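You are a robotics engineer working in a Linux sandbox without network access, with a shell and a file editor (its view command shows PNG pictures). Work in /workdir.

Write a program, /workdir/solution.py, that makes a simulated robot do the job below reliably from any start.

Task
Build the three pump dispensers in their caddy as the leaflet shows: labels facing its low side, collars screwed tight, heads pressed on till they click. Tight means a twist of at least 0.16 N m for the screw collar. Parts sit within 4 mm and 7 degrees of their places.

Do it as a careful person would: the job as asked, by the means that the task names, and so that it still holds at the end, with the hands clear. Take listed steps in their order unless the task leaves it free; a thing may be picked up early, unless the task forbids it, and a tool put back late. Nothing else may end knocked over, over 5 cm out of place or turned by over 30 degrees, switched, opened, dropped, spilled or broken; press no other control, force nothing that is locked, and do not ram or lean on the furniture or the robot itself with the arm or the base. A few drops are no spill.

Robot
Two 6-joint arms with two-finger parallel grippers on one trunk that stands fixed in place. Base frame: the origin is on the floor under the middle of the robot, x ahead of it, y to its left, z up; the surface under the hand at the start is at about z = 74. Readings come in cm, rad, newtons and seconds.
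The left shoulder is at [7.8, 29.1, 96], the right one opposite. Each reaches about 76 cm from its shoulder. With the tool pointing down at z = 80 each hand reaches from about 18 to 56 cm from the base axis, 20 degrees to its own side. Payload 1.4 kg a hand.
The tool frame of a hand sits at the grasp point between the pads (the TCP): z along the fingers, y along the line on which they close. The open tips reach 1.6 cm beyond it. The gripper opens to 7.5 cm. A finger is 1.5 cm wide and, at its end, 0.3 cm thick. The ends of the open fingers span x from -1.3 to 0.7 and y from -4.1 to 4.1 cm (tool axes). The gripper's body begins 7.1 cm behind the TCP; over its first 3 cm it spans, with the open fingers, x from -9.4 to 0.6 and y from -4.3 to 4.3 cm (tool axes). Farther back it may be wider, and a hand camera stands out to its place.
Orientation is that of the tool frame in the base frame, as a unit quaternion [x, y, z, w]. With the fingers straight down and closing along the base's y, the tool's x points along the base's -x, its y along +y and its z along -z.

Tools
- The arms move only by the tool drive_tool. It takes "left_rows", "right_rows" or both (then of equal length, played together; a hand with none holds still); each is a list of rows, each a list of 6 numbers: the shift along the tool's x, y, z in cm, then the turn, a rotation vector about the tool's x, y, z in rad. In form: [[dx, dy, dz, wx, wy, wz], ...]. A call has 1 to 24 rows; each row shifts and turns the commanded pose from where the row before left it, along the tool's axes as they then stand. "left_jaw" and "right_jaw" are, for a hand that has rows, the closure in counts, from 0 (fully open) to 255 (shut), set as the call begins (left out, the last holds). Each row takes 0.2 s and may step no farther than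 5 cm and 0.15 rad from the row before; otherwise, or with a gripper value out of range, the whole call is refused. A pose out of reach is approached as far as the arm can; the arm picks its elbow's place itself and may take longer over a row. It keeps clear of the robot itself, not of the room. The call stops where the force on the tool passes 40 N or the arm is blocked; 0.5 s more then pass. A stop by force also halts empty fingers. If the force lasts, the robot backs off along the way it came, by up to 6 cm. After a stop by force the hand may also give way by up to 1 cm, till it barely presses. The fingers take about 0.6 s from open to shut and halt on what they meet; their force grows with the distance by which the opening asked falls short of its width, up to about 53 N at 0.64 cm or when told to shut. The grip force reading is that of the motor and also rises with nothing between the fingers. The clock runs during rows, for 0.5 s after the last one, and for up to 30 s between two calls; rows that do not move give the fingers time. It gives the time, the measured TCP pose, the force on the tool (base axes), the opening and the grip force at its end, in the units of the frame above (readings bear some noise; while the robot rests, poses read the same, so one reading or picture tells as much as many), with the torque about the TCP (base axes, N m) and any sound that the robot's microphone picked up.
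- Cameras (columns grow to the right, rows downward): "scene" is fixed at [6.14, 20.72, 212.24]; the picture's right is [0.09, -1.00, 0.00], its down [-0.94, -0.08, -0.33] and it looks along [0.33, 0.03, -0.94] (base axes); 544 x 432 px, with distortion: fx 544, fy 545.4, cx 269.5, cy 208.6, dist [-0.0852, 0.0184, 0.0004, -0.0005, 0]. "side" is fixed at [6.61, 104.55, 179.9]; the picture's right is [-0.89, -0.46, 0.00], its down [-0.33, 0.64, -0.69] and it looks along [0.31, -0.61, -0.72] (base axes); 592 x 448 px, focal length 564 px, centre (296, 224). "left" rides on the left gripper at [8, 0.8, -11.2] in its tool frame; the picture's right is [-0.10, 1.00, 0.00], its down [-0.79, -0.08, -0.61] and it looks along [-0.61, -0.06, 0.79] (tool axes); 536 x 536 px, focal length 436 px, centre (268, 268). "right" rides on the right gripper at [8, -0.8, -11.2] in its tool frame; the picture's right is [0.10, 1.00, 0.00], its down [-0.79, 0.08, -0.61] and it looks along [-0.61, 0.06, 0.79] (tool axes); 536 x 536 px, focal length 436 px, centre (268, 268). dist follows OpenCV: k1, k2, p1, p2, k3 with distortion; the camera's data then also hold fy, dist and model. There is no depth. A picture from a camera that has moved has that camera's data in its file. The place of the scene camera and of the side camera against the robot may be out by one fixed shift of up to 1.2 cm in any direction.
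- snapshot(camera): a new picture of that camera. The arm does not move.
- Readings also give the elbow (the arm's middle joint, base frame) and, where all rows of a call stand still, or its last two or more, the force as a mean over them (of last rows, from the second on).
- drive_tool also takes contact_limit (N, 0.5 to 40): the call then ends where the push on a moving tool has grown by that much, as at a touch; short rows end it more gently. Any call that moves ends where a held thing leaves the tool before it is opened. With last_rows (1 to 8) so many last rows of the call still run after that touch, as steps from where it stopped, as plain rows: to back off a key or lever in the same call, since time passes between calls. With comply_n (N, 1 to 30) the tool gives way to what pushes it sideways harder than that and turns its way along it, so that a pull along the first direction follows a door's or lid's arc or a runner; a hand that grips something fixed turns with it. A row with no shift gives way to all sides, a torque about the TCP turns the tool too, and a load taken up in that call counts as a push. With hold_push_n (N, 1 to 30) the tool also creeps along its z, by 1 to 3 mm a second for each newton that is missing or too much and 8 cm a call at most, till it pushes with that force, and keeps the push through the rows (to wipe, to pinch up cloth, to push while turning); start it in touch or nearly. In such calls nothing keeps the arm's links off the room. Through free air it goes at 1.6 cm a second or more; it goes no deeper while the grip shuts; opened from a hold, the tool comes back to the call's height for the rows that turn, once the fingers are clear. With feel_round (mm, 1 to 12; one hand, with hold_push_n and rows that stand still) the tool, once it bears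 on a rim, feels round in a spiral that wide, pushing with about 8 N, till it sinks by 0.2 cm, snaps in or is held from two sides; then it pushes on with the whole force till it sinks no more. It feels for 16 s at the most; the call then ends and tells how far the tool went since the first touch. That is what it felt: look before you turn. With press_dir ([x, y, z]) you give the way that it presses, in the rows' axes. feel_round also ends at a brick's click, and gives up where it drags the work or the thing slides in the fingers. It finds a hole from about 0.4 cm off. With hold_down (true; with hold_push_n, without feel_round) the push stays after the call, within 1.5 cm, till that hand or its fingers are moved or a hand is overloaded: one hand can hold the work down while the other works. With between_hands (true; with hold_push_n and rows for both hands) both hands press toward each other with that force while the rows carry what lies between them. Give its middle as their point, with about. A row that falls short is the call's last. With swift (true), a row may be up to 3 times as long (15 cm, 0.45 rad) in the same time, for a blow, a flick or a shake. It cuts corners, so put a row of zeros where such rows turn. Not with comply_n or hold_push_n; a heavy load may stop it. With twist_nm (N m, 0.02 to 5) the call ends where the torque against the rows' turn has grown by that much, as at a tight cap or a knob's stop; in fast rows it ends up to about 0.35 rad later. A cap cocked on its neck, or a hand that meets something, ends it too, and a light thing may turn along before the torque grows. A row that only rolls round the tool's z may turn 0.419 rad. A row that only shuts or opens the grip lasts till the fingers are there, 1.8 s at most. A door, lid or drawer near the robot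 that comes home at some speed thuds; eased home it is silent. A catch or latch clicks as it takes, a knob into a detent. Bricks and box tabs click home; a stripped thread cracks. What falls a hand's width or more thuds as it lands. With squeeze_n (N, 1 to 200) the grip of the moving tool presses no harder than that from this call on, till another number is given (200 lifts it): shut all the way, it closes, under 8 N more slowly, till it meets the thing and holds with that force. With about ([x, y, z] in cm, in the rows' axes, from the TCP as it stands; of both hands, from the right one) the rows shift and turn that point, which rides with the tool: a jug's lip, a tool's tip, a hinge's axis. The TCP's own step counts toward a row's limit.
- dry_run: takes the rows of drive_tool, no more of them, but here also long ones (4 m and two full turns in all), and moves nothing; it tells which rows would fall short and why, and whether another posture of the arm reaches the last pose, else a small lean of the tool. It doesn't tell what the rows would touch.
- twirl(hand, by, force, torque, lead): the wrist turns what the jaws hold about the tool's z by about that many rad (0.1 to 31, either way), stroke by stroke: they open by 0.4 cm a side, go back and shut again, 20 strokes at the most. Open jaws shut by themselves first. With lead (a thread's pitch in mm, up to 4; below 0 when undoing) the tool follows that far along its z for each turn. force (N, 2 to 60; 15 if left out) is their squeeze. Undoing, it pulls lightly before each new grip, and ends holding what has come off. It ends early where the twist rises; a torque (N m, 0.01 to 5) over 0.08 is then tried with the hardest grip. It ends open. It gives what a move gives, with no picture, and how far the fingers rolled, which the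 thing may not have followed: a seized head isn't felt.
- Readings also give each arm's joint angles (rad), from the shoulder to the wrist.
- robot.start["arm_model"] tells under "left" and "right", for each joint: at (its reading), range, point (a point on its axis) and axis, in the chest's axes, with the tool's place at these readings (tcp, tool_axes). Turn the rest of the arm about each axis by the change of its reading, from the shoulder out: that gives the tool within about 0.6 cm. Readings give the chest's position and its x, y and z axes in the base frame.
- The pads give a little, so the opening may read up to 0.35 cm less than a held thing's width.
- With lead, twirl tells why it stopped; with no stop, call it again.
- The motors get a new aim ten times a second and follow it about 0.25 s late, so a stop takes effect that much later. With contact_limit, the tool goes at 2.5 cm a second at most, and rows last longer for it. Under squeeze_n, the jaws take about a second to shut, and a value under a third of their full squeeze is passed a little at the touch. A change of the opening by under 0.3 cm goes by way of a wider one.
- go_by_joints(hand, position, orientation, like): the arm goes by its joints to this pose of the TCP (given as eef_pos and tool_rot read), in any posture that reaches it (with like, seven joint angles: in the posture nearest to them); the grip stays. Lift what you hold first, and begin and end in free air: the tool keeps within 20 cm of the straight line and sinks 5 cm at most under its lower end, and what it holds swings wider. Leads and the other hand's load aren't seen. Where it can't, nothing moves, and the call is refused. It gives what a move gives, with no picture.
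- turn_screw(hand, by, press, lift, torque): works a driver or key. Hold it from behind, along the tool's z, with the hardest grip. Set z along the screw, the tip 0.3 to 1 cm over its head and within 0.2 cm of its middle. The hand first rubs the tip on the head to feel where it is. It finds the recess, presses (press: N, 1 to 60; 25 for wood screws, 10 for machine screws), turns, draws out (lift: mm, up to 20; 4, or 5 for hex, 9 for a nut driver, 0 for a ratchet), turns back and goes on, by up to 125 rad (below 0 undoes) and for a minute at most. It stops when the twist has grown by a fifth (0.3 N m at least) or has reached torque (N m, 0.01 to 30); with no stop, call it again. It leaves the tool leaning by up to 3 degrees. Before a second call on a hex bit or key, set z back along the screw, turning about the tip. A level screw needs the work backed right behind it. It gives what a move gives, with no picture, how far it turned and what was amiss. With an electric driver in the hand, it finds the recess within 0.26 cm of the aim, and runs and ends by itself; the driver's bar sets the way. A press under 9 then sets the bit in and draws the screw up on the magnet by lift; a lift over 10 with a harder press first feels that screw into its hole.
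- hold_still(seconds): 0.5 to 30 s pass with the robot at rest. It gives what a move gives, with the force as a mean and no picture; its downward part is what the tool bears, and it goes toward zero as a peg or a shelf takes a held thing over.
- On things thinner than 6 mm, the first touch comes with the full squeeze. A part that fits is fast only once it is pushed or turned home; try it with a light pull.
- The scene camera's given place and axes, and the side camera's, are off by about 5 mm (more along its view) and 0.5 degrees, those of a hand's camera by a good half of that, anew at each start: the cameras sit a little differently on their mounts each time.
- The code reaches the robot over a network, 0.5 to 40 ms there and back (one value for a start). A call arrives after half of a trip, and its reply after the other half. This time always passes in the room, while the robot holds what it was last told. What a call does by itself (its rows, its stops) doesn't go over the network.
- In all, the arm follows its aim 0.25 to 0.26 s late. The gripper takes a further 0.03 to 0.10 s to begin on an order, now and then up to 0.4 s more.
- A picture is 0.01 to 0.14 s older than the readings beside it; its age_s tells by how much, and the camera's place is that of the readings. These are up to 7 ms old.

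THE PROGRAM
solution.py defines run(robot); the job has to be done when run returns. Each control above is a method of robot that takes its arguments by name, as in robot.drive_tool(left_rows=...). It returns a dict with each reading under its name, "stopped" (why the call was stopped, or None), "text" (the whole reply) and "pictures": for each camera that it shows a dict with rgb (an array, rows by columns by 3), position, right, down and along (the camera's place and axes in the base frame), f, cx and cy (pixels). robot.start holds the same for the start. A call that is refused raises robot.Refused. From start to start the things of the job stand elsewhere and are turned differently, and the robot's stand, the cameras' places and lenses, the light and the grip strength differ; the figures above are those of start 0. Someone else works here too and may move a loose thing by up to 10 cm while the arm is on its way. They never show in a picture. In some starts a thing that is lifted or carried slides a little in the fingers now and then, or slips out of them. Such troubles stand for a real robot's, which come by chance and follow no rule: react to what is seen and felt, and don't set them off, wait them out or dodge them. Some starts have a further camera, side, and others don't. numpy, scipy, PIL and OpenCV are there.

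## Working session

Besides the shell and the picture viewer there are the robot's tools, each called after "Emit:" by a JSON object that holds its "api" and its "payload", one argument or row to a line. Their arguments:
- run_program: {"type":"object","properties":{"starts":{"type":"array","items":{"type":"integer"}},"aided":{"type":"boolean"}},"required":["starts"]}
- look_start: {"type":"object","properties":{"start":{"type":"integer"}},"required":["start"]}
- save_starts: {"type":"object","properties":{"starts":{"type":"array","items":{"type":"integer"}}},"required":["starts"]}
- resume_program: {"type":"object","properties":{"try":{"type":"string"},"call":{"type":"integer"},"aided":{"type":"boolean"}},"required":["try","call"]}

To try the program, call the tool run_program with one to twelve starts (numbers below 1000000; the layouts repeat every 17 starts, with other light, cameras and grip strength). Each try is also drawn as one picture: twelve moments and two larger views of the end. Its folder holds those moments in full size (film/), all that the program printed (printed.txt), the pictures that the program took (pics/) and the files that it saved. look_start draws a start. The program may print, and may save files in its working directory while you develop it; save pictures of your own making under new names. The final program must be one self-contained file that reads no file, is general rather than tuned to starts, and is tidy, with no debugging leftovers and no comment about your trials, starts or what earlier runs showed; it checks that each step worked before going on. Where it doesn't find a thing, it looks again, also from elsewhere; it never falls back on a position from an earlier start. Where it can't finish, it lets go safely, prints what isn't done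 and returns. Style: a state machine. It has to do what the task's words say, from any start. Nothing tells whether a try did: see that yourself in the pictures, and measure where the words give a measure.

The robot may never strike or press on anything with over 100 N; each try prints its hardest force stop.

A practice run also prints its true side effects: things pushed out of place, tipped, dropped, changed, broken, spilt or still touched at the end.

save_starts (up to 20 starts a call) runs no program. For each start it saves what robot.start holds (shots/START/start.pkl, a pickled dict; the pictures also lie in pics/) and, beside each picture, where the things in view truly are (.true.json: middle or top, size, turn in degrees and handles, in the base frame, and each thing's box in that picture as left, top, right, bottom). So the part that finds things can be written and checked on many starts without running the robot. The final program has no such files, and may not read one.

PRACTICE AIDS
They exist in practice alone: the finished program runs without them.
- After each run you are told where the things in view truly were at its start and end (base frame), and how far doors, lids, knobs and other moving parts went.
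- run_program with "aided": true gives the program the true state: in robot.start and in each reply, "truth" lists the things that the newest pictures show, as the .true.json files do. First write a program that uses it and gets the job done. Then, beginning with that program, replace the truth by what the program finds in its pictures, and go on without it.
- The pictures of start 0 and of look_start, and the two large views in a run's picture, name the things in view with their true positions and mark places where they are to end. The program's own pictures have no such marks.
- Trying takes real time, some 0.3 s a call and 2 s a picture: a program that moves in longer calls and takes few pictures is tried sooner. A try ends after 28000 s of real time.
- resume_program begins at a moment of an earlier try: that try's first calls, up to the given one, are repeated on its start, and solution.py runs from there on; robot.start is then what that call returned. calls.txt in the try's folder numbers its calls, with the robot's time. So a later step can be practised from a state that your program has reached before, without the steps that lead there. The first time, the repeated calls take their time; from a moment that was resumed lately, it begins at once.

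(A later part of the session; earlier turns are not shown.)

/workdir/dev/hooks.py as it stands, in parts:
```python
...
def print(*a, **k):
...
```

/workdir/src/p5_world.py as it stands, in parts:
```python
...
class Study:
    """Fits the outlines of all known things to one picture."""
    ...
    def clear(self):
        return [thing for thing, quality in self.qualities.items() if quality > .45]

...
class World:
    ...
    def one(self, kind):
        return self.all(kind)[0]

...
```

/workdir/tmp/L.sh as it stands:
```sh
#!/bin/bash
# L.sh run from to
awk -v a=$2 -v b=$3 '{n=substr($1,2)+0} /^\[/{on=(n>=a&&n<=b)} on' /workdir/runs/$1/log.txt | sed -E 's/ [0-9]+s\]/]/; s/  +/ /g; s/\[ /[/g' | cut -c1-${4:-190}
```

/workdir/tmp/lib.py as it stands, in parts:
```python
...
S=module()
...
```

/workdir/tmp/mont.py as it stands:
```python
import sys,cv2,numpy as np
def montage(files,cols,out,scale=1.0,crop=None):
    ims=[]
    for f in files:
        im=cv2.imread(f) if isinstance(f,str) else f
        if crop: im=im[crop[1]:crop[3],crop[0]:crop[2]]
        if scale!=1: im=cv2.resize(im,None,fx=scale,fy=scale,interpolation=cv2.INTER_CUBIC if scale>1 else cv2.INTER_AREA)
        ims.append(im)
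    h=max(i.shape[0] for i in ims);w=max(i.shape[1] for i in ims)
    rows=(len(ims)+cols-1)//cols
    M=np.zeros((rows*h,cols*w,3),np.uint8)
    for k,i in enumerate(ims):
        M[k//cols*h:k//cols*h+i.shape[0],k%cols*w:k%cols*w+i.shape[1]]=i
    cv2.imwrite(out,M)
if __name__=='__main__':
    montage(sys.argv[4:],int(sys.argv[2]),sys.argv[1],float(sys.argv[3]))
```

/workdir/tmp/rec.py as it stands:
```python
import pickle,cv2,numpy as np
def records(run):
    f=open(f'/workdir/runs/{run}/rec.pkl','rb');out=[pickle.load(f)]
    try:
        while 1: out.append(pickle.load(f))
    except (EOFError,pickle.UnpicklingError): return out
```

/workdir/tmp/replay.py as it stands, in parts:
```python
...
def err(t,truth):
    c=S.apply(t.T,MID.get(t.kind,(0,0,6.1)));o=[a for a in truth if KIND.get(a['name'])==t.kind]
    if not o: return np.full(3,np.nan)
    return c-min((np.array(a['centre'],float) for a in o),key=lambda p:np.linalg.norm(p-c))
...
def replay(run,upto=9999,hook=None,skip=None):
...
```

```bash
cd /workdir && cat > tmp/t_trials.py <<'E'
import glob,numpy as np,sys
for kind in('seal','collar'):
  for f in sorted(glob.glob('/workdir/runs/%s*/trials.txt'%sys.argv[1])):
    rows=[eval(l.replace('np.True_','True').replace('np.False_','False').replace('np.float64','').replace('nan','9')) for l in open(f)]
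    o=[]
    for r in rows:
        if r[0]!=kind: continue
        _,way,first,above,t0,trace,_,end,tilt,btilt,*rest=r
        seat={'seal':5.9,'collar':6.6}[kind]
        at=trace[min(1,len(trace)-1)] if trace else above
        o.append('%s%s d%.0f/t%.0f h%s>%.1f,%.0f°%s'%(way[:2],'*' if first else '',100*np.hypot(*at[:2]),100*np.hypot(*t0[:2]),'/'.join('%.0f'%(100*t[2]) for t in trace or [above]),end[2]-seat,tilt,'' if btilt<2 else ' B%d'%btilt))
    print(kind,f.split('/')[3][4:],' | '.join(o))
E
python tmp/t_trials.py 015
```

```text
seal start1 re d32/t22 h72/69>0.0,0° | tw d22/t22 h88/82/21>0.3,4° | pu d25/t32 h85/82/82/90/83>0.8,5° | re d22/t32 h85/79>0.0,0° | dr d9/t14 h107>0.0,0° | re* d21/t20 h28>0.4,2° | tw d29/t20 h69/76/74/0>0.1,1° | pu* d21/t14 h15>0.3,3° | re d38/t10 h64/54>0.0,0° | dr d31/t28 h98>0.6,27° | re d37/t30 h125/127>0.0,0° | tw* d3/t10 h9>0.3,4° | pu* d17/t0 h30/-3>0.2,3° | re d24/t32 h55/52>0.0,0° | dr d9/t14 h116>0.0,0° | re d8/t32 h74/79>0.0,0° | tw d60/t41 h206/208/207/207>2.2,8° | pu d62/t36 h202/202/204/201/199>2.1,4° | re d5/t10 h102/106>0.0,0° | dr d22/t22 h101>0.6,23°
seal start10 re* d20/t0 h8>0.1,3° | tw* d3/t20 h3>0.1,2° | pu* d10/t14 h65/6>0.1,3° | re* d18/t10 h14>0.2,2° | dr d25/t28 h106>0.0,0° | re d47/t30 h68/69>0.0,0° | tw d29/t30 h58/60/58/57>0.8,1° | pu d22/t20 h70/67/61/64/65>0.8,1° | re* d35/t10 h2>0.2,2° | dr d9/t14 h102>0.0,0° | re d9/t22 h71/75>0.0,0° | tw d14/t22 h81/82/77/20>0.1,2° B2 | pu d27/t22 h87/84/76/79/5>0.1,1° | re d78/t51 h87/86>0.6,30° | dr d29/t45 h113>0.0,0° | re* d19/t22 h22>0.3,2° | tw d10/t0 h62/61/-6>0.1,1° | pu d51/t50 h78/81/71/74/73>0.8,1° | re d31/t42 h85/83>0.6,28° | dr d3/t22 h92>0.0,0°
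seal start12 re d32/t20 h75/71>0.0,0° | tw d25/t32 h75/77/69/66>0.7,1° | pu d6/t30 h66/59/-5>0.1,0° | re d24/t22 h65/62>0.0,0° | dr d10/t14 h85>0.0,0° | re d35/t32 h86/83>0.5,25° | pu d35/t14 h77/74/17>0.2,10° | re* d11/t10 h51/12>0.2,9° | dr d23/t22 h124>0.0,0° | re d25/t22 h69/66>0.0,0° | tw d34/t30 h93/90/91/92>0.9,1° | pu* d6/t20 h88/23>0.1,2° | re* d19/t10 h83/20>0.1,2° | dr d28/t14 h142>0.0,0°
seal start13 re d28/t14 h69/70>0.0,0° | tw d9/t28 h68/64/1>0.1,1° | pu d41/t36 h69/71/68/69/69>0.8,3° | re d49/t41 h75/74>0.6,29° | dr d25/t63 h101>0.7,40° | re* d11/t22 h24>1.0,44° | tw* d22/t10 h14>0.8,42° | pu d39/t30 h29/31/21/12/-8>0.7,40° | re* d20/t20 h29>1.0,42° | dr d22/t22 h109>0.7,45° | re d18/t36 h37/30>0.7,42° | tw* d23/t22 h25>0.6,21° | pu d30/t14 h43/44/34/41/32>0.6,19° | re d21/t10 h38/30>0.6,27° | dr d22/t0 h108>0.5,23° | re d35/t41 h81/78>0.6,29° | tw d48/t0 h52/49/34>0.6,26° B2 | pu d106/t22 h63/62/44/41/28>0.6,23° | re d35/t50 h70/64>0.7,45° | dr d44/t22 h110>0.7,51°
seal start3 re d23/t36 h67/62>0.5,24° | tw d26/t14 h110/116/109/115>1.3,2° | pu d21/t0 h111/118/119/125/128>1.3,2° | re d19/t0 h118/123>0.0,0° | dr d17/t14 h114>0.0,0° | re d41/t50 h55/63>0.6,30° | tw d12/t32 h79/74/36/39>0.6,28° | pu* d14/t20 h35/28>0.6,29° | re d31/t10 h36/40>0.0,0° | dr d20/t28 h108>1.3,26° | re d90/t10 h156/162>0.0,0° | tw d41/t40 h267/253/240/232>0.0,7° B8 | pu d105/t92 h220/219/214/212/206>-0.1,14° B15 | dr d22/t747 h98>-6.5,0° B90
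seal start5 re* d8/t22 h73/21>0.2,1° | tw d26/t30 h82/76/62/24>0.2,2° | pu d20/t30 h81/75/72/70/62>0.8,0° | re d23/t20 h78/80>0.0,0° | dr d32/t32 h104>0.6,25° | re d14/t22 h63/65>0.0,0° | pu* d19/t14 h54/25>0.2,9° | re d26/t20 h70/66>0.0,0° | dr d30/t36 h93>0.6,26° | re d24/t28 h85/87>0.0,0° | tw d20/t32 h69/76/-9>0.1,1° | pu d10/t20 h70/72/2>0.1,1° | re d18/t22 h63/63>0.0,0° | dr d15/t14 h95>0.0,0° | re d15/t22 h80/76>0.0,0° | tw* d10/t0 h17>0.2,2° | pu* d8/t22 h72/5>0.1,3° | re d19/t10 h70/73>0.0,0° | dr d25/t30 h112>0.0,0°
seal start8 re d30/t14 h64/68>0.6,36° | pu* d25/t10 h60/11>0.1,1° | re d9/t14 h76/64>0.0,0° | dr d6/t10 h68>0.0,0° | re d40/t28 h93/100>0.0,0° | tw d21/t0 h110/119/-8>0.1,1° | pu* d13/t0 h97/26>0.0,0° | re d40/t22 h213/216>0.0,0° | dr d28/t10 h113>0.0,0° | re d39/t45 h65/64>0.5,24° | tw d30/t14 h36/36/13>0.4,9° | pu* d31/t20 h55/-68>0.4,7° | re* d28/t10 h56/-6>0.4,7° | dr d16/t51 h169>0.6,33° | re d42/t64 h110/98>0.7,43° | pu d23/t14 h92/75/1>0.1,1° | re d14/t41 h90/83>0.0,0° | dr d34/t32 h132>0.0,0°
seal start9 re d16/t32 h98/91>0.0,0° | tw d18/t22 h81/86/12>0.1,1° | pu d22/t32 h89/89/87/86/94>0.9,5° | re d27/t0 h66/46>0.0,0° | dr d18/t10 h101>0.0,0° | re d41/t54 h80/84>0.6,33° | tw d15/t36 h72/70/54/58>0.6,30° | pu d11/t28 h91/84/66/74/66>0.6,27° | re d47/t50 h110/110>0.7,45° | re d9/t14 h39/42>0.0,0° | tw d30/t28 h78/78/2>0.1,2° | pu d61/t42 h78/78/81/89/88>0.8,1° | re d30/t41 h83/77>0.6,26° | dr d11/t0 h111>0.0,0° | re* d29/t0 h64/8>0.1,2° | tw* d39/t0 h26>0.3,2° | pu* d31/t14 h42/5>0.1,2° | re d37/t32 h73/71>0.5,25° | dr d16/t41 h100>0.7,39°
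collar start1 dr d19/t20 h164>1.0,10° | re d23/t32 h94/95>1.0,13° | tw d9/t0 h142/135/83>1.0,11° | pu* d13/t22 h93/87>1.0,11° | re* d23/t50 h90/82>1.0,11° | dr d21/t22 h164>1.0,13° | re d34/t28 h102/100>0.0,0° | tw* d4/t14 h89/60>0.0,2° B2
collar start10 dr d16/t14 h158>0.0,0° | re* d27/t10 h90/71>0.0,2° | tw* d12/t10 h82>0.0,1° | pu* d17/t0 h75>0.0,1° | re* d18/t10 h74>0.0,2° B2 | dr d3/t0 h161>0.0,0° | re* d12/t0 h95/71>0.0,1° | tw d25/t0 h158/91/14>0.0,0° | pu* d8/t14 h68>0.1,1° | re d28/t30 h146/145>1.0,13° | dr d17/t14 h160>1.0,12° | re d13/t20 h124/130>1.0,13° | tw* d10/t10 h85>0.8,1° | pu d9/t0 h102/98/5>0.0,1° | re d45/t10 h159/132>0.0,0° | dr d10/t10 h167>0.0,0°
collar start12 dr d5/t0 h148>0.0,0° | re* d8/t10 h90/31>0.0,1° | tw* d9/t14 h83>0.0,0° | pu d6/t0 h139/136/18>0.0,0° | re* d2/t0 h95/40>0.1,1° | dr d9/t10 h172>0.0,0° | re d6/t14 h170/165>0.0,0° | tw* d29/t10 h97/45>0.0,1° | pu d43/t30 h144/142/102/12>0.0,0° | re d26/t0 h182/178>0.0,0° | dr d13/t10 h155>0.0,0° | re* d32/t0 h87>0.0,1° | tw* d30/t0 h94/70>0.0,1° | pu* d23/t10 h81>0.0,1° | re* d20/t0 h60>0.0,1° | dr d14/t0 h177>0.0,0°
collar start13 dr d10/t14 h168>0.0,0° | re* d31/t0 h85>0.0,1° | tw* d15/t10 h69>0.0,1° | pu* d37/t0 h96/76>0.1,1° | re* d16/t0 h75>0.0,1° | dr d30/t0 h156>0.0,0° | re* d35/t0 h87>0.0,2° B2 | tw* d24/t0 h72>0.0,1° | pu* d42/t10 h77>0.0,2° | re* d26/t0 h73>0.0,1° | dr d12/t0 h166>0.0,0° | re* d34/t10 h81>0.0,2° B2 | tw* d21/t0 h82>0.0,1° | pu* d24/t10 h88>0.0,1° | re* d29/t0 h73>0.0,1° | dr d14/t0 h169>0.0,0°
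collar start3 
collar start5 dr d12/t10 h175>0.0,0° | re* d8/t10 h84>0.0,1° | tw* d15/t10 h138/73>0.0,2° | pu* d9/t10 h86>0.0,1° | re d6/t0 h186/178>0.0,0° | dr d11/t0 h167>0.0,0° | re d11/t10 h184/183>0.0,0° | tw* d21/t10 h84>0.0,1° | pu* d25/t0 h90/60>0.0,1° | re* d10/t0 h72>0.0,1° | dr d15/t14 h169>0.0,0° | re* d27/t10 h72>0.1,1° | tw* d25/t14 h74>0.0,1° | pu* d8/t10 h80>0.1,1° | re* d15/t10 h92/73>0.0,1° | dr d1/t0 h151>0.0,0°
collar start8 
collar start9 
```

```bash
cd /workdir && tmp/L.sh 014_start1 368 400 150 | grep -v "look scene\|look side"; echo; tmp/L.sh 014_start3 398 480 150 | grep -v "look scene\|look side\|look left\|== [rc]"
```

```text
[370] look right 0.5s gre0.72 blu0.69 cad0.94 bro0.65 pum0.91 pum0.94 pum0.89 vcad3.6
[370] pump true [25.6 18.1 91.2] yaw -14.0 tilt 27 err [0.14 0.58 -0.14] dyaw -0.0 lean 26.5 Q0.91/2.00 inhand [-0.01 0. -0.02] [0. 0. -0.]
[370] blue true [29.6 29.5 81.3] yaw -3.0 tilt 0 err [0.11 0.55 -0.03] dyaw 0.5 lean 0.1
[372] look right 0.2s pum0.89
[372] pump true [29.6 29.5 98.2] yaw -13.0 tilt 0 err [0.07 0.48 0.04] dyaw 0.0 lean 0.4 Q0.89/2.00 inhand [-0. 0. -0.03] [0. 0. -0.]
[372] blue true [29.6 29.5 81.3] yaw -3.0 tilt 0 err [0.11 0.55 -0.03] dyaw 0.5 lean 0.1
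[374] look right 0.6s pum0.88
[374] pump true [29.6 29.8 95.5] yaw -12.0 tilt 1 err [0.06 0.51 -0.01] dyaw -0.0 lean 0.8 Q0.88/1.99 inhand [0. 0. -0.03] [0. 0. -0.]
[374] blue true [29.6 29.5 81.3] yaw -3.0 tilt 0 err [0.11 0.55 -0.03] dyaw 0.5 lean 0.1
[374] == thread pump of the blue bottle 
[379] settle 5 calls err 1.66 [0.02 0.02 -0.48]
[380] st F [1.3, 3.2, 2.1] M [-0.05, 0.02, 0.0] lag [1 -48 43 -45 13 6] open 1.38 off 0.19 9.40 
[381] look right 0.2s pum0.93
[381] pump true [29.7 29.8 93.7] yaw -12.0 tilt 0 err [0.06 0.42 -0.08] dyaw 0.0 lean 0.0 Q0.93/1.99 inhand [0. 0. -0.03] [0. 0. -0.]
[381] blue true [29.6 29.5 81.3] yaw -3.0 tilt 0 err [0.11 0.55 -0.03] dyaw 0.5 lean 0.1
[382] st F [-0.5, 1.2, 1.4] M [0.0, 0.02, 0.0] lag [2 12 24 -31 12 6] open 1.38 off 0.38 4.93 
[383] look right 0.3s sea1.00 pum0.89 pum0.87
[383] pump true [29.8 29.9 89.3] yaw -12.0 tilt 1 err [-0.01 0.48 -0.1 ] dyaw -0.0 lean 1.0 Q0.89/1.68 inhand [0. 0. -0.03] [0. 0. -0.]
[383] blue true [29.6 29.5 81.3] yaw -3.0 tilt 0 err [0.05 0.5 -0.03] dyaw 0.5 lean 0.1
[383] PRINT pump of the blue bottle: it missed its way in
[383] pump true [29.8 29.9 89.3] yaw -12.0 tilt 1 err [-0.01 0.48 -0.1 ] dyaw -0.0 lean 1.0
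[383] == recover pump of the blue bottle 
[385] == choose pump of the blue bottle 
[385] == align pump of the blue bottle 
[387] look right 0.6s gre0.72 blu0.66 cad0.99 bro0.66 pum0.92 pum0.95 pum0.84
[387] pump true [25.6 18. 91.1] yaw -13.0 tilt 27 err [0.13 0.57 -0.07] dyaw 0.0 lean 26.3 Q0.92/1.99 inhand [0.01 0. -0.03] [0. 0. -0.]
[387] blue true [29.6 29.5 81.3] yaw -3.0 tilt 0 err [0.11 0.52 -0.03] dyaw 0.3 lean 0.1
[389] look right 0.2s pum0.88
[389] pump true [29.4 29.4 97.1] yaw -12.0 tilt 2 err [0.07 0.47 -0.19] dyaw -0.0 lean 1.6 Q0.88/2.00 inhand [0.01 0. -0.03] [0. 0. -0.]
[389] blue true [29.6 29.5 81.3] yaw -3.0 tilt 0 err [0.11 0.52 -0.03] dyaw 0.3 lean 0.1
[391] look right 0.5s pum0.86
[391] pump true [29.5 29.9 96.4] yaw -12.0 tilt 0 err [0.02 0.42 -0.41] dyaw 0.0 lean 0.3 Q0.86/2.00 inhand [0.01 0. -0.03] [0. 0. -0.]
[391] blue true [29.6 29.5 81.3] yaw -3.0 tilt 0 err [0.11 0.52 -0.03] dyaw 0.3 lean 0.1
[391] == thread pump of the blue bottle 
[395] settle 4 calls err 0.84 [0.07 0.03 -0.14]
[396] st F [1.2, 2.1, 0.7] M [0.0, 0.01, -0.04] lag [-6 -26 11 -13 -6 -12] open 1.38 off 0.48 9.78 
[397] look right 0.2s pum0.90
[397] pump true [29.7 29.9 94.3] yaw -13.0 tilt 1 err [0.06 0.43 -0.3 ] dyaw 0.0 lean 1.2 Q0.90/2.00 inhand [0.01 0. -0.04] [0. 0. -0.]
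[397] blue true [29.6 29.5 81.3] yaw -3.0 tilt 0 err [0.11 0.52 -0.03] dyaw 0.3 lean 0.1
[398] st F [-0.4, -0.2, 1.1] M [-0.05, 0.04, 0.0] lag [-6 22 15 -23 -6 -11] open 1.38 off 0.41 5.08 
[399] look right 0.4s pum0.88 pum0.87
[399] pump true [29.7 29.8 89.5] yaw -13.0 tilt 1 err [0.08 0.51 -0.09] dyaw -0.0 lean 1.3 Q0.88/1.73 inhand [0.01 0. -0.03] [0. 0.1 -0. ]
[399] blue true [29.6 29.5 81.3] yaw -3.0 tilt 0 err [0.12 0.52 -0.03] dyaw 0.3 lean 0.1
[399] PRINT pump of the blue bottle: it missed its way in
[399] pump true [29.7 29.8 89.5] yaw -13.0 tilt 1 err [0.08 0.51 -0.09] dyaw -0.0 lean 1.3
[399] == recover pump of the blue bottle 

[399] pump true [55.1 -18.2 95.1] yaw -90.0 tilt 1 err [-0.88 -0.18 -0.11] dyaw 0.0 lean 0.3 Q0.85/2.07 inhand [0.01 0. -0.01] [-0. -0. 0.]
[399] == align pump of the blue bottle 
[401] pump true [46.5 32.7 93.6] yaw -119.0 tilt 43 err [-0.89 -0.13 -0.11] dyaw 0.0 lean 43.4 Q0.89/2.07 inhand [0.01 0. -0.02] [-0. -0. 0.]
[401] blue true [52.1 23.5 81.3] yaw 79.0 tilt 0 err [-0.88 -0.16 0.01] dyaw -0.0 lean 0.2
[403] pump true [52.6 23.8 97.8] yaw -121.0 tilt 1 err [-1.01 -0.06 -0.09] dyaw 0.0 lean 0.5 Q0.89/2.07 inhand [0.01 -0. -0.02] [-0. -0. 0.]
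[403] blue true [52.1 23.5 81.3] yaw 79.0 tilt 0 err [-0.91 -0.12 0.01] dyaw -0.1 lean 0.2
[405] pump true [52.3 23.5 96.3] yaw -121.0 tilt 1 err [-0.91 -0.12 -0.1 ] dyaw -0.0 lean 0.6 Q0.86/2.07 inhand [0.01 -0. -0.02] [-0. -0. 0.]
[405] blue true [52.1 23.5 81.3] yaw 79.0 tilt 0 err [-0.9 -0.11 0.01] dyaw -0.1 lean 0.2
[405] == thread pump of the blue bottle 
[410] settle 5 calls err 0.13 [-0.01 -0. 0.01]
[411] st F [0.9, 1.2, 1.0] M [0.0, 0.07, 0.01] lag [-4 14 14 -2 -19 -20] open 1.37 off 0.27 9.02 
[412] pump true [52.4 23.6 93.3] yaw -121.0 tilt 1 err [-0.95 -0.1 -0.08] dyaw -0.0 lean 0.6 Q0.93/2.07 inhand [0.01 0. -0.02] [-0. -0. 0.]
[412] blue true [52.1 23.5 81.3] yaw 79.0 tilt 0 err [-0.92 -0.14 0.01] dyaw 0.0 lean 0.2
[413] st F [-1.0, 0.7, 0.3] M [0.02, 0.01, -0.01] lag [-4 20 16 -6 -23 -1] open 1.37 off 0.28 4.32 
[414] pump true [52.3 23.6 88.7] yaw -121.0 tilt 1 err [-1.03 0.05 -0.1 ] dyaw -0.0 lean 2.4 Q0.90/1.65 inhand [0.04 0. -0.07] [-0.2 2.4 0. ]
[414] blue true [52.1 23.5 81.3] yaw 79.0 tilt 0 err [-0.91 -0.16 0.01] dyaw 0.0 lean 0.2
[414] == enter pump of the blue bottle 
[418] settle 4 calls err 2.81 [-0.06 -0.13 0.1 ]
[419] pump true [52.2 23. 87.9] yaw -122.0 tilt 2 err [-1. 0.15 -0.08] dyaw -0.0 lean 1.2 Q0.86/1.52 inhand [0.05 0. -0.09] [-0.3 3. 0. ]
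[419] blue true [52.1 23.4 81.3] yaw 79.0 tilt 1 err [-0.91 -0.08 0.01] dyaw 0.0 lean 0.2
[423] settle 4 calls err 1.32 [-0.01 -0.01 -0.01]
[424] st F [0.9, 0.1, 0.1] M [0.04, 0.02, 0.05] lag [-4 22 7 1 -24 -13] open 1.37 off 0.14 3.02 
[425] st F [0.2, -0.2, -0.4] M [0.05, -0.02, 0.0] lag [-2 18 7 1 -23 -11] open 1.37 off 0.03 2.95 
[425] PRINT pump of the blue bottle: it caught on the rim
[425] pump true [52.3 22.9 87.4] yaw -123.0 tilt 2 err [-1.1 0.22 -0.18] dyaw -0.0 lean 1.2
[427] == align pump of the blue bottle 
[429] pump true [47. 33.3 93.6] yaw -118.0 tilt 42 err [-1.06 -0.01 0.17] dyaw -0.0 lean 45.4 Q0.99/2.03 inhand [0.05 0. -0.09] [-0.3 3. 0. ]
[429] blue true [52.2 23.4 81.3] yaw 80.0 tilt 0 err [-0.98 -0.1 0.01] dyaw -1.5 lean 0.2
[431] pump true [52.3 22.8 98. ] yaw -122.0 tilt 3 err [-1.02 0.3 -0.02] dyaw 0.0 lean 0.7 Q0.92/2.05 inhand [0.06 0. -0.1 ] [-0.4 3. 0. ]
[431] blue true [52.2 23.4 81.3] yaw 80.0 tilt 0 err [-1.01 -0.08 0.01] dyaw -1.5 lean 0.2
[433] pump true [52.3 22.8 96.2] yaw -122.0 tilt 4 err [-1.03 0.23 -0.03] dyaw -0.0 lean 0.7 Q0.92/2.05 inhand [0.06 0. -0.1 ] [-0.4 3. 0. ]
[433] blue true [52.2 23.4 81.3] yaw 80.0 tilt 0 err [-1.01 -0.08 0.01] dyaw -1.5 lean 0.2
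[433] == thread pump of the blue bottle 
[435] settle 2 calls err 0.74 [0.02 0.05 0.15]
[436] st F [0.2, 0.4, 5.4] M [-0.02, 0.09, -0.02] lag [-4 30 32 0 41 -16] open 1.37 off 1.45 11.28 
[437] pump true [52.7 22.3 95.6] yaw -123.0 tilt 8 err [-1.04 0.26 -0.12] dyaw -0.0 lean 4.6 Q0.94/2.05 inhand [0.06 0. -0.1 ] [-0.4 2.9 0. ]
[437] blue true [52.7 22.9 81.6] yaw 79.0 tilt 7 err [-1.51 0.43 -0.29] dyaw -0.5 lean 0.2
[437] PRINT pump of the blue bottle: it missed its way in
[437] pump true [52.7 22.3 95.6] yaw -123.0 tilt 8 err [-1.04 0.26 -0.12] dyaw -0.0 lean 4.6
[439] == align pump of the blue bottle 
[441] pump true [46.8 33.2 93.5] yaw -118.0 tilt 42 err [-1.01 0.02 0.16] dyaw -0.0 lean 45.7 Q0.98/2.04 inhand [0.06 0. -0.1 ] [-0.4 2.9 0. ]
[441] blue true [52.2 23.5 81.3] yaw 78.0 tilt 0 err [-0.93 -0.18 0.01] dyaw -0.6 lean 0.3
[443] pump true [52.2 22.8 97.9] yaw -123.0 tilt 3 err [-1.07 0.31 -0.09] dyaw -0.0 lean 0.7 Q0.96/2.04 inhand [0.06 0. -0.1 ] [-0.4 2.9 0. ]
[443] blue true [52.2 23.5 81.3] yaw 78.0 tilt 0 err [-0.96 -0.16 0.01] dyaw -0.7 lean 0.3
[445] pump true [52.5 23. 96.2] yaw -122.0 tilt 4 err [-1.1 0.28 -0.02] dyaw 0.0 lean 0.4 Q0.92/2.04 inhand [0.06 0. -0.1 ] [-0.4 2.9 -0. ]
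[445] blue true [52.2 23.5 81.3] yaw 78.0 tilt 0 err [-0.95 -0.16 0.01] dyaw -0.7 lean 0.3
[445] == thread pump of the blue bottle 
[446] settle 1 calls err 0.68 [-0.01 -0.02 0.16]
[447] st F [-0.7, 1.2, 7.4] M [-0.04, 0.09, 0.02] lag [-7 38 34 0 57 -20] open 1.37 off 1.45 11.11 
[448] pump true [52.8 22.4 95.6] yaw -123.0 tilt 7 err [-0.98 0.19 -0.16] dyaw 0.0 lean 4.4 Q0.93/2.05 inhand [0.06 0. -0.1 ] [-0.4 2.9 0. ]
[448] blue true [52.7 23.1 81.5] yaw 80.0 tilt 6 err [-1.45 0.25 -0.19] dyaw -2.7 lean 0.3
[448] PRINT pump of the blue bottle: it missed its way in
[448] pump true [52.8 22.4 95.6] yaw -123.0 tilt 7 err [-0.98 0.19 -0.16] dyaw 0.0 lean 4.4
[450] == align pump of the blue bottle 
[452] pump true [47.1 33.4 93.5] yaw -118.0 tilt 42 err [-1.06 0.06 0.15] dyaw -0.0 lean 45.6 Q0.99/2.05 inhand [0.07 0. -0.1 ] [-0.4 2.9 -0. ]
[452] blue true [52.3 23.4 81.3] yaw 81.0 tilt 0 err [-1. -0.14 0.01] dyaw -2.3 lean 0.3
[454] pump true [52.1 22.6 97.8] yaw -120.0 tilt 4 err [-0.99 0.26 -0.04] dyaw 0.0 lean 0.6 Q0.95/2.05 inhand [0.07 0. -0.1 ] [-0.4 2.9 -0. ]
[454] blue true [52.3 23.4 81.3] yaw 81.0 tilt 0 err [-1. -0.14 0.01] dyaw -2.3 lean 0.3
[456] pump true [52.3 23. 96.2] yaw -120.0 tilt 4 err [-1.08 0.32 -0.1 ] dyaw 0.0 lean 0.4 Q0.95/2.04 inhand [0.07 0. -0.1 ] [-0.4 2.9 -0. ]
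[456] blue true [52.3 23.4 81.3] yaw 81.0 tilt 0 err [-1.02 -0.12 0.01] dyaw -2.3 lean 0.3
[456] == thread pump of the blue bottle 
[459] settle 3 calls err 1.05 [0.04 0.07 0.22]
[460] st F [0.4, 1.2, 5.4] M [-0.07, 0.08, 0.01] lag [-2 24 39 7 54 -12] open 1.37 off 2.14 11.10 
[461] pump true [53.1 21.8 95.5] yaw -122.0 tilt 9 err [-1.04 0.24 -0.13] dyaw -0.0 lean 5.5 Q0.90/2.04 inhand [0.07 0. -0.1 ] [-0.4 3. -0. ]
[461] blue true [52.7 22.6 81.7] yaw 79.0 tilt 12 err [-1.42 0.68 -0.39] dyaw -0.3 lean 0.3
[461] PRINT pump of the blue bottle: it missed its way in
[461] pump true [53.1 21.8 95.5] yaw -122.0 tilt 9 err [-1.04 0.24 -0.13] dyaw -0.0 lean 5.5
[463] == align pump of the blue bottle 
[465] pump true [47. 33.2 93.3] yaw -118.0 tilt 42 err [-1.06 0.06 0.22] dyaw -0.0 lean 45.7 Q0.99/2.04 inhand [0.07 0. -0.1 ] [-0.4 3. -0. ]
[465] blue true [52.3 23.5 81.3] yaw 80.0 tilt 0 err [-0.92 -0.12 0.01] dyaw -1.5 lean 0.3
[467] pump true [52.3 22.8 98. ] yaw -122.0 tilt 4 err [-1. 0.31 -0.01] dyaw 0.0 lean 0.4 Q0.93/2.04 inhand [0.07 0. -0.1 ] [-0.4 3. -0. ]
[467] blue true [52.3 23.5 81.3] yaw 80.0 tilt 0 err [-0.92 -0.12 0.01] dyaw -1.5 lean 0.3
[469] pump true [52.5 23. 96.4] yaw -122.0 tilt 4 err [-1.06 0.26 -0.02] dyaw -0.0 lean 0.3 Q0.93/2.04 inhand [0.07 0. -0.1 ] [-0.4 3. -0. ]
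[469] blue true [52.3 23.5 81.3] yaw 80.0 tilt 0 err [-0.94 -0.15 0.01] dyaw -1.5 lean 0.3
[469] == thread pump of the blue bottle 
[470] settle 1 calls err 0.95 [0.07 -0.05 -0.07]
[471] st F [0.5, 1.2, 4.6] M [-0.07, 0.13, 0.01] lag [-7 0 28 -12 40 -24] open 1.37 off 1.47 11.23 
[472] pump true [52.4 22.2 95.6] yaw -122.0 tilt 8 err [-1.02 0.21 -0.14] dyaw -0.0 lean 4.3 Q0.93/2.04 inhand [0.07 0. -0.1 ] [-0.4 3. -0. ]
[472] blue true [52.5 22.9 81.6] yaw 80.0 tilt 7 err [-1.13 0.47 -0.29] dyaw -1.5 lean 0.3
[472] PRINT pump of the blue bottle: it missed its way in
[472] pump true [52.4 22.2 95.6] yaw -122.0 tilt 8 err [-1.02 0.21 -0.14] dyaw -0.0 lean 4.3
[474] == align pump of the blue bottle 
[476] TEXT stopped in row 8 (left hand): the held thing left the tool; the commanded pose is now the measured one ['stopped in row 8 (left hand): the 
[476] PRINT pump of the blue bottle: the pump slipped out of the left hand
[476] pump true [39.9 35.9 74.9] yaw 149.0 tilt 85 err [-6.22 1.5 3.35] dyaw 0.0 lean 85.3
[477] STAND from None pump true [39.9 35.9 74.9] yaw 149.0 tilt 85 err [-1. -0.1 0.01] dyaw 0.0 lean 85.0
[478] == approach pump of the blue bottle left cost 2.76 tilt 55 [40.02 39.19 75.22] 
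[479] jaws (3.8899999999999997,) 3.9 0.3
```

```bash
cd /workdir && export OMP_NUM_THREADS=1 OPENBLAS_NUM_THREADS=1; cat > tmp/t_recon.py <<'E'
"""every reconsidering: firmness before and after, and whether it was taken"""
from replay import *
N=[0]
def reconsider(self,part):
    f0,q0=self.firmness.get(part,0),self.qualities.get(part,0);x0=self.x[part.cells].copy()
    orig(self,part)
    if f0<=.8: LOG.append((part,f0,q0,self.firmness.get(part,0),self.qualities.get(part,0),self.x[part.cells]-x0))
orig=S.Study.reconsider;S.Study.reconsider=reconsider;LOG=[]
def hook(w,n,state,cam,pic,st,truth):
    for part,f0,q0,f1,q1,d in LOG:
        if f1!=f0 or len(sys.argv)>3: print(n,state[:6],cam,part.kind,'F%.2f>%.2f Q%.2f>%.2f'%(f0,f1,q0,q1),d[:3],np.degrees(d[3:]).round(1),'rel',err(part,truth)-err(w.one('caddy'),truth))
    N[0]+=len(LOG);LOG.clear()
replay(sys.argv[1],int(sys.argv[2]),hook);print(sys.argv[1],'tried',N[0])
E
(python tmp/t_recon.py 014_start3 950 > tmp/a.txt; python tmp/t_recon.py 014_start7 150 >> tmp/a.txt ) & (sleep 2; python tmp/t_recon.py 014_start1 950); wait; cat tmp/a.txt
```

```text
77 thread left brown F0.74>0.92 Q0.74>0.92 [-0.19 -0.07  0.09] [ 0.4 -1.   0.1] rel [ 0.16 -0.24 -0.13]
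014_start1 tried 15
70 grasp left brown F0.74>0.94 Q0.72>0.94 [-0.08  0.08  0.  ] [-0.5 -0.5  0.4] rel [ 0.16 -0.07  0.01]
705 enter left collar F0.78>0.98 Q0.85>0.99 [-0.04 -0.01  0.06] [ 0.2 -2.   0. ] rel [-0.07  0.09 -0.08]
786 enter left brown F0.48>0.69 Q0.56>0.83 [-0.54 -0.09  0.18] [ 0.3 -2.3 -0.2] rel [ 0.06  0.09 -0.25]
014_start3 tried 31
31 grasp left green F0.77>0.94 Q0.76>0.93 [ 0.35 -0.18 -0.29] [ 1.2  2.3 -0.5] rel [-0.19 -0.1   0.14]
87 enter left brown F0.79>0.94 Q0.81>0.95 [ 0.09  0.01 -0.03] [-0.1  0.4  0. ] rel [-0.04 -0.04 -0.04]
107 grasp left blue F0.46>0.88 Q0.50>0.87 [-0.01  0.    0.42] [ 0.1 -0.6  0.4] rel [-0.07  0.04  0.05]
014_start7 tried 5
```

```bash
cd /workdir && python tmp/mont.py tmp/m.png 3 1 runs/014_start3/o0401_left.jpg runs/014_start3/o0412_left.jpg runs/014_start3/o0414_left.jpg
```

```text
(no output)
```

View /workdir/tmp/m.png

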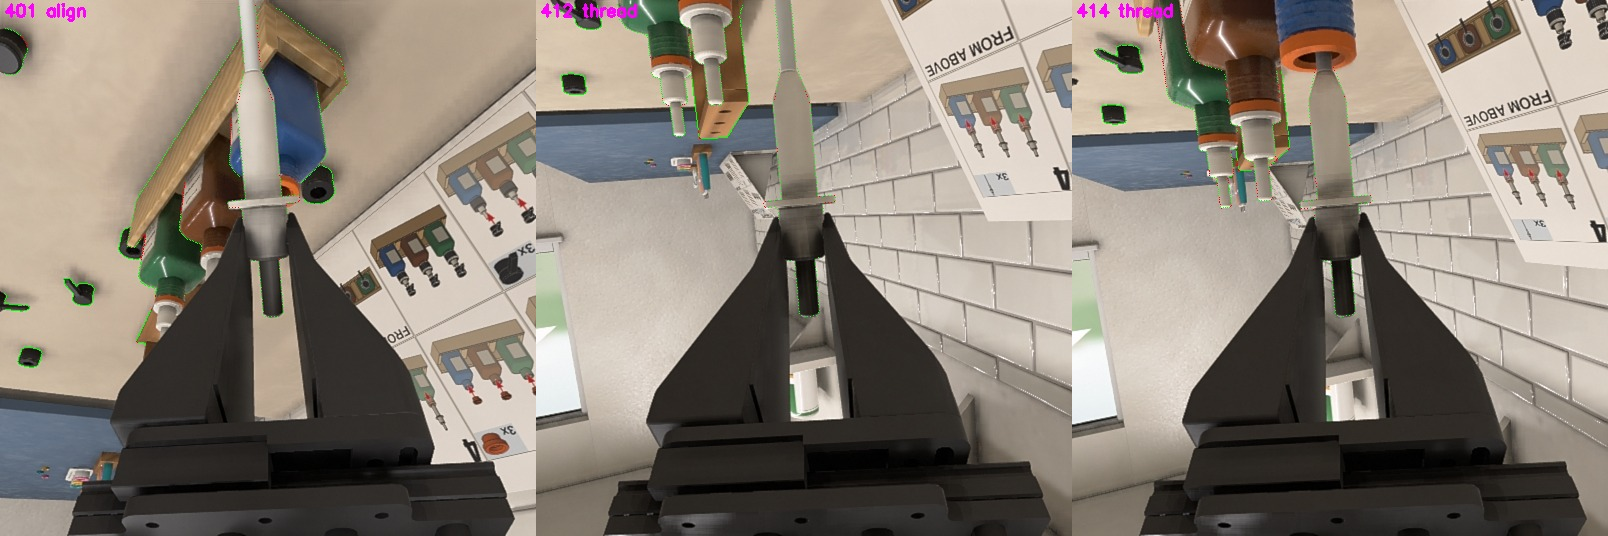

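```bash
cd /workdir && tmp/L.sh 014_start1 488 590 150 | grep -v "look scene\|look side\|look left\|jaws" ; echo; grep "== " runs/014_start1/log.txt | sed -E 's/ [0-9]+s\]/]/; s/ of the//; s/ bottle//; s/== //' | awk '{printf "%s%s ", $1, substr($2,1,4)}' | cut -c1-3000
```

```text
[491] settle 4 calls err 1.30 [0. -0. -0.13]
[492] collar true [45.6 29. 89.3] yaw -156.0 tilt 1 err [0.05 0.61 0.03] dyaw -0.0 lean 0.9 Q0.97/0.54 inhand [0.09 -0. -0.03] [0.1 -0.4 0.1]
[492] green true [45.4 29. 81.3] yaw 177.0 tilt 0 err [0.18 0.55 -0.05] dyaw -0.6 lean 0.3
[494] settle 2 calls err 1.11 [-0.02 -0.04 -0.04]
[495] st F [-1.4, 0.0, -0.1] M [-0.03, 0.03, 0.01] lag [8 12 13 -13 5 15] open 3.1 off 0.16 0.67 
[495] == seat collar of the green bottle 
[496] st F [-0.4, 0.7, 7.8] M [0.05, -0.07, -0.01] lag [7 24 38 -37 11 12] open 3.1 off 0.19 0.09 
[496] == release collar of the green bottle 
[500] collar true [45.3 28.9 87.9] yaw -151.0 tilt 0 err [0.1 0.52 -0.02] dyaw -0.0 lean 0.2 Q0.97/0.91 
[500] green true [45.3 28.9 81.3] yaw 178.0 tilt 0 err [0.28 0.65 -0.05] dyaw -1.6 lean 0.3
[500] == verify collar of the green bottle 
[500] == choose collar of the green bottle 
[500] == take_collar collar of the green bottle 
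[503] collar true [45.3 28.9 87.9] yaw -151.0 tilt 0 err [0.12 0.62 -0.05] dyaw 0.0 lean 0.3 Q0.98/0.91 
[503] green true [45.3 28.9 81.3] yaw 178.0 tilt 0 err [0.27 0.65 -0.05] dyaw -1.7 lean 0.3
[504] settle 0 calls err 0.63 [0.15 -0.03 0.13]
[505] collar true [45.3 28.9 87.9] yaw -151.0 tilt 0 err [0.14 0.62 -0.05] dyaw -0.0 lean 0.3 Q1.00/0.85 
[505] green true [45.3 28.9 81.3] yaw 178.0 tilt 0 err [0.27 0.65 -0.05] dyaw -1.8 lean 0.3
[507] settle 1 calls err 0.61 [0.06 0.01 -0.03]
[510] st F [-0.2, -0.7, 0.0] M [-0.05, -0.07, 0.04] lag [8 -11 -12 22 7 -17] open 3.04 off 0.12 0.00 
[510] == swing_back collar of the green bottle 
[514] collar true [45.2 29. 87.8] yaw 61.0 tilt 0 err [0.23 0.54 -0.06] dyaw 0.0 lean 0.3 Q1.00/0.83 
[514] green true [45.2 29. 81.3] yaw 175.0 tilt 0 err [0.36 0.56 -0.05] dyaw -6.9 lean 0.3
[515] settle 1 calls err 0.97 [0.14 0.04 0.08]
[518] st F [-1.5, -0.8, 0.9] M [-0.06, -0.02, 0.02] lag [6 -12 -6 13 9 -18] open 3.05 off 0.12 -0.11 turned 2.59
[518] == swing_back collar of the green bottle 
[522] collar true [45.3 28.9 87.7] yaw -87.0 tilt 0 err [0.15 0.56 -0.08] dyaw -0.0 lean 0.3 Q0.97/0.82 
[522] green true [45.3 28.9 81.3] yaw 172.0 tilt 0 err [0.27 0.58 -0.05] dyaw -5.4 lean 0.3
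[522] settle 0 calls err 0.90 [0.1 -0.1 -0.05]
[525] st F [-0.3, -1.2, 0.7] M [-0.01, -0.03, 0.03] lag [6 -14 -6 18 1 -20] open 3.06 off 0.11 -0.23 turned 5.18
[525] == swing_back collar of the green bottle 
[529] collar true [45.3 28.9 87.6] yaw 123.0 tilt 0 err [0.23 0.58 -0.11] dyaw -0.0 lean 0.2 Q0.96/0.82 
[529] green true [45.3 28.9 81.3] yaw 170.0 tilt 0 err [0.35 0.6 -0.05] dyaw -3.3 lean 0.3
[531] settle 2 calls err 1.00 [0.07 -0.01 0.14]
[534] st F [-0.6, -0.5, 0.5] M [-0.02, -0.07, 0.08] lag [4 -6 -9 19 0 -20] open 3.06 off 0.10 -0.36 turned 7.79
[534] == swing_back collar of the green bottle 
[538] collar true [45.3 28.9 87.4] yaw -28.0 tilt 0 err [0.21 0.52 -0.03] dyaw 0.0 lean 0.2 Q0.92/0.83 
[538] green true [45.3 28.9 81.3] yaw 170.0 tilt 0 err [0.32 0.53 -0.05] dyaw -4.7 lean 0.3
[539] settle 1 calls err 0.61 [0.06 0.04 0.08]
[541] st F [0.2, 0.0, 4.5] M [0.08, 0.04, 0.05] lag [6 31 29 -20 -5 -23] open 3.07 off 0.10 -0.48 turned 10.43
[541] == swing_back collar of the green bottle 
[545] collar true [45.3 28.9 87.4] yaw -100.0 tilt 0 err [0.23 0.55 -0.09] dyaw -0.0 lean 0.2 Q0.95/0.82 
[545] green true [45.3 28.9 81.3] yaw 170.0 tilt 0 err [0.33 0.56 -0.05] dyaw -3.0 lean 0.3
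[545] settle 0 calls err 0.82 [0.07 -0.1 0.05]
[547] st F [-0.6, -0.2, 15.7] M [0.04, -0.15, 0.05] lag [-6 79 59 -21 4 -19] open 3.11 off 0.09 -0.54 turned 11.67
[548] st F [-0.4, -0.2, 16.7] M [0.1, -0.18, 0.06] lag [1 80 59 -21 5 -17] open 3.11 off 0.09 -0.55 turned 11.81
[549] st F [-0.4, -0.4, 16.2] M [0.06, -0.09, 0.06] lag [4 80 59 -22 8 -22] open 3.11 off 0.09 -0.55 turned 11.96
[550] st F [-0.2, 0.2, 16.3] M [0.1, -0.13, 0.04] lag [5 80 59 -25 8 -19] open 3.11 off 0.09 -0.56 turned 12.09
[551] st F [-0.3, -0.8, 16.2] M [0.12, -0.09, 0.08] lag [6 80 58 -25 7 -18] open 3.11 off 0.09 -0.57 turned 12.23
[552] st F [0.4, -1.5, 16.3] M [0.04, -0.05, 0.07] lag [6 80 58 -24 6 -21] open 3.11 off 0.09 -0.57 turned 12.37
[553] st F [-0.2, -1.7, 17.6] M [0.09, -0.09, 0.05] lag [7 81 57 -25 3 -23] open 3.11 off 0.09 -0.58 turned 12.51
[554] st F [0.2, -1.3, 16.0] M [0.11, -0.06, 0.13] lag [7 81 58 -26 2 -27] open 3.11 off 0.09 -0.58 turned 12.65
[555] st F [-0.5, -1.2, 17.1] M [0.1, -0.02, 0.35] lag [9 81 58 -28 -2 -48] open 3.11 off 0.09 -0.58 turned 12.78
[555] == square collar of the green bottle ('left', array([0.17, 1.57, -1.05]))
[557] collar true [45.3 28.9 87.3] yaw -169.0 tilt 0 err [0.17 0.56 -0.03] dyaw -0.0 lean 0.1 Q0.86/0.43 
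[557] green true [45.3 28.9 81.3] yaw 170.0 tilt 0 err [0.24 0.59 -0.05] dyaw 1.3 lean 0.1
[557] == enter collar of the green bottle 
[561] settle 4 calls err 4.27 [-0.22 0.07 -0.01]
[562] green true [45.4 28.8 81.7] yaw 176.0 tilt 0 err [0.19 0.59 -0.11] dyaw 2.0 lean 0.3 Q0.54/0.37 inhand [0. 0. 0.] [-0. 0. -0.]
[562] caddy true [37.5 29.3 77.1] yaw 178.0 tilt 0 err [0.14 0.45 -0. ] dyaw -0.4 lean 0.0
[569] settle 7 calls err 4.80 [-0.26 0.04 0.1 ]
[570] st F [-0.6, 0.1, 0.4] M [0.0, 0.06, 0.05] lag [2 15 5 -26 -14 -8] open 3.11 off 0.11 -0.03 turned 12.90
[570] == release collar of the green bottle 
[574] green true [45.4 28.9 81.3] yaw 176.0 tilt 0 err [0.24 0.6 -0.06] dyaw 0.8 lean 0.3 Q0.60/0.38 
[574] caddy true [37.5 29.3 77.1] yaw 178.0 tilt 0 err [0.14 0.45 -0. ] dyaw -0.4 lean 0.0
[574] == verify collar of the green bottle 
[574] == choose collar of the green bottle 
[576] == approach collar of the brown bottle left cost 0.50 tilt 10 [40.68 11.95 73.99] 
[579] collar true [40.5 11.4 75.1] yaw -94.0 tilt 0 err [0.19 0.55 -0.01] dyaw -0.0 lean 0.0 Q0.97/1.00 
[579] == grasp collar of the brown bottle 
[580] settle 0 calls err 0.57 [-0.15 0.04 -0.03]
[581] collar true [40.5 11.4 75.1] yaw -94.0 tilt 0 err [0.19 0.55 -0.01] dyaw 0.0 lean 0.0 Q0.97/1.00 
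[584] settle 2 calls err 0.83 [0.08 -0.02 0.09]
[587] collar true [40.4 11.5 77.6] yaw -94.0 tilt 0 err [0.16 0.53 -0.02] dyaw -0.0 lean 0.2 Q1.00/0.60 inhand [0.01 0. -0.03] [-0. -0.1 -0. ]
[587] == align collar of the brown bottle 
[589] collar true [38. 29.1 95.8] yaw -128.0 tilt 1 err [0.03 0.55 0.02] dyaw 0.0 lean 1.5 Q1.00/0.45 inhand [0.02 0. -0.04] [0. -0.1 -0.1]
[589] brown true [37.6 29.3 81.3] yaw -4.0 tilt 0 err [0.09 0.57 -0.06] dyaw 0.4 lean 0.2

[0]begi [0]surv [16]choo [18]appr [23]gras [29]alig [34]thre [41]ente [54]rele [58]veri [58]choo [60]appr [63]gras [69]alig [74]thre [79]ente [92]rele [96]veri [96]choo [98]appr [101]gras [111]alig [115]thre [122]ente [135]rele [139]veri [139]choo [141]appr [144]gras [150]alig [154]ente [167]reco [169]choo [169]alig [173]ente [184]reco [186]choo [186]alig [190]ente [197]rele [201]veri [201]choo [203]appr [206]gras [216]alig [220]ente [229]rele [233]veri [233]choo [235]appr [238]gras [245]alig [250]ente [263]rele [267]veri [267]choo [269]appr [273]gras [282]alig [288]thre [296]ente [306]seat [307]rele [311]veri [311]choo [313]appr [316]gras [323]alig [330]thre [337]ente [347]seat [348]rele [352]veri [352]choo [354]appr [360]gras [367]alig [374]thre [383]reco [385]choo [385]alig [391]thre [399]reco [401]choo [401]alig [407]thre [414]ente [427]seat [428]rele [432]veri [432]choo [434]appr [441]gras [449]alig [453]thre [458]ente [472]reco [474]choo [474]alig [478]thre [487]ente [495]seat [496]rele [500]veri [500]choo [500]take [510]swin [518]swin [525]swin [534]swin [541]swin [555]squa [557]ente [570]rele [574]veri [574]choo [576]appr [579]gras [587]alig [591]thre [596]ente [605]seat [606]rele [610]veri [610]choo [610]take [623]swin [631]swin [639]swin [646]swin [653]swin [670]squa [672]ente [682]rele [686]veri [686]choo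 [688]appr [691]gras [702]alig [709]thre [715]ente [724]seat [725]rele [729]veri [729]choo [729]take [739]swin [747]swin [755]swin [763]swin [779]squa [781]ente [793]rele [797]veri [797]choo [799]appr [802]gras [812]alig [818]ente [832]pres [835]rele [839]veri [839]choo [841]appr [844]gras [855]alig [862]ente [876]pres [879]rele [883]veri [883]choo [885]appr [888]gras [900]alig [907]ente [920]pres [923]rele [927]veri [927]choo [927]fini 
```

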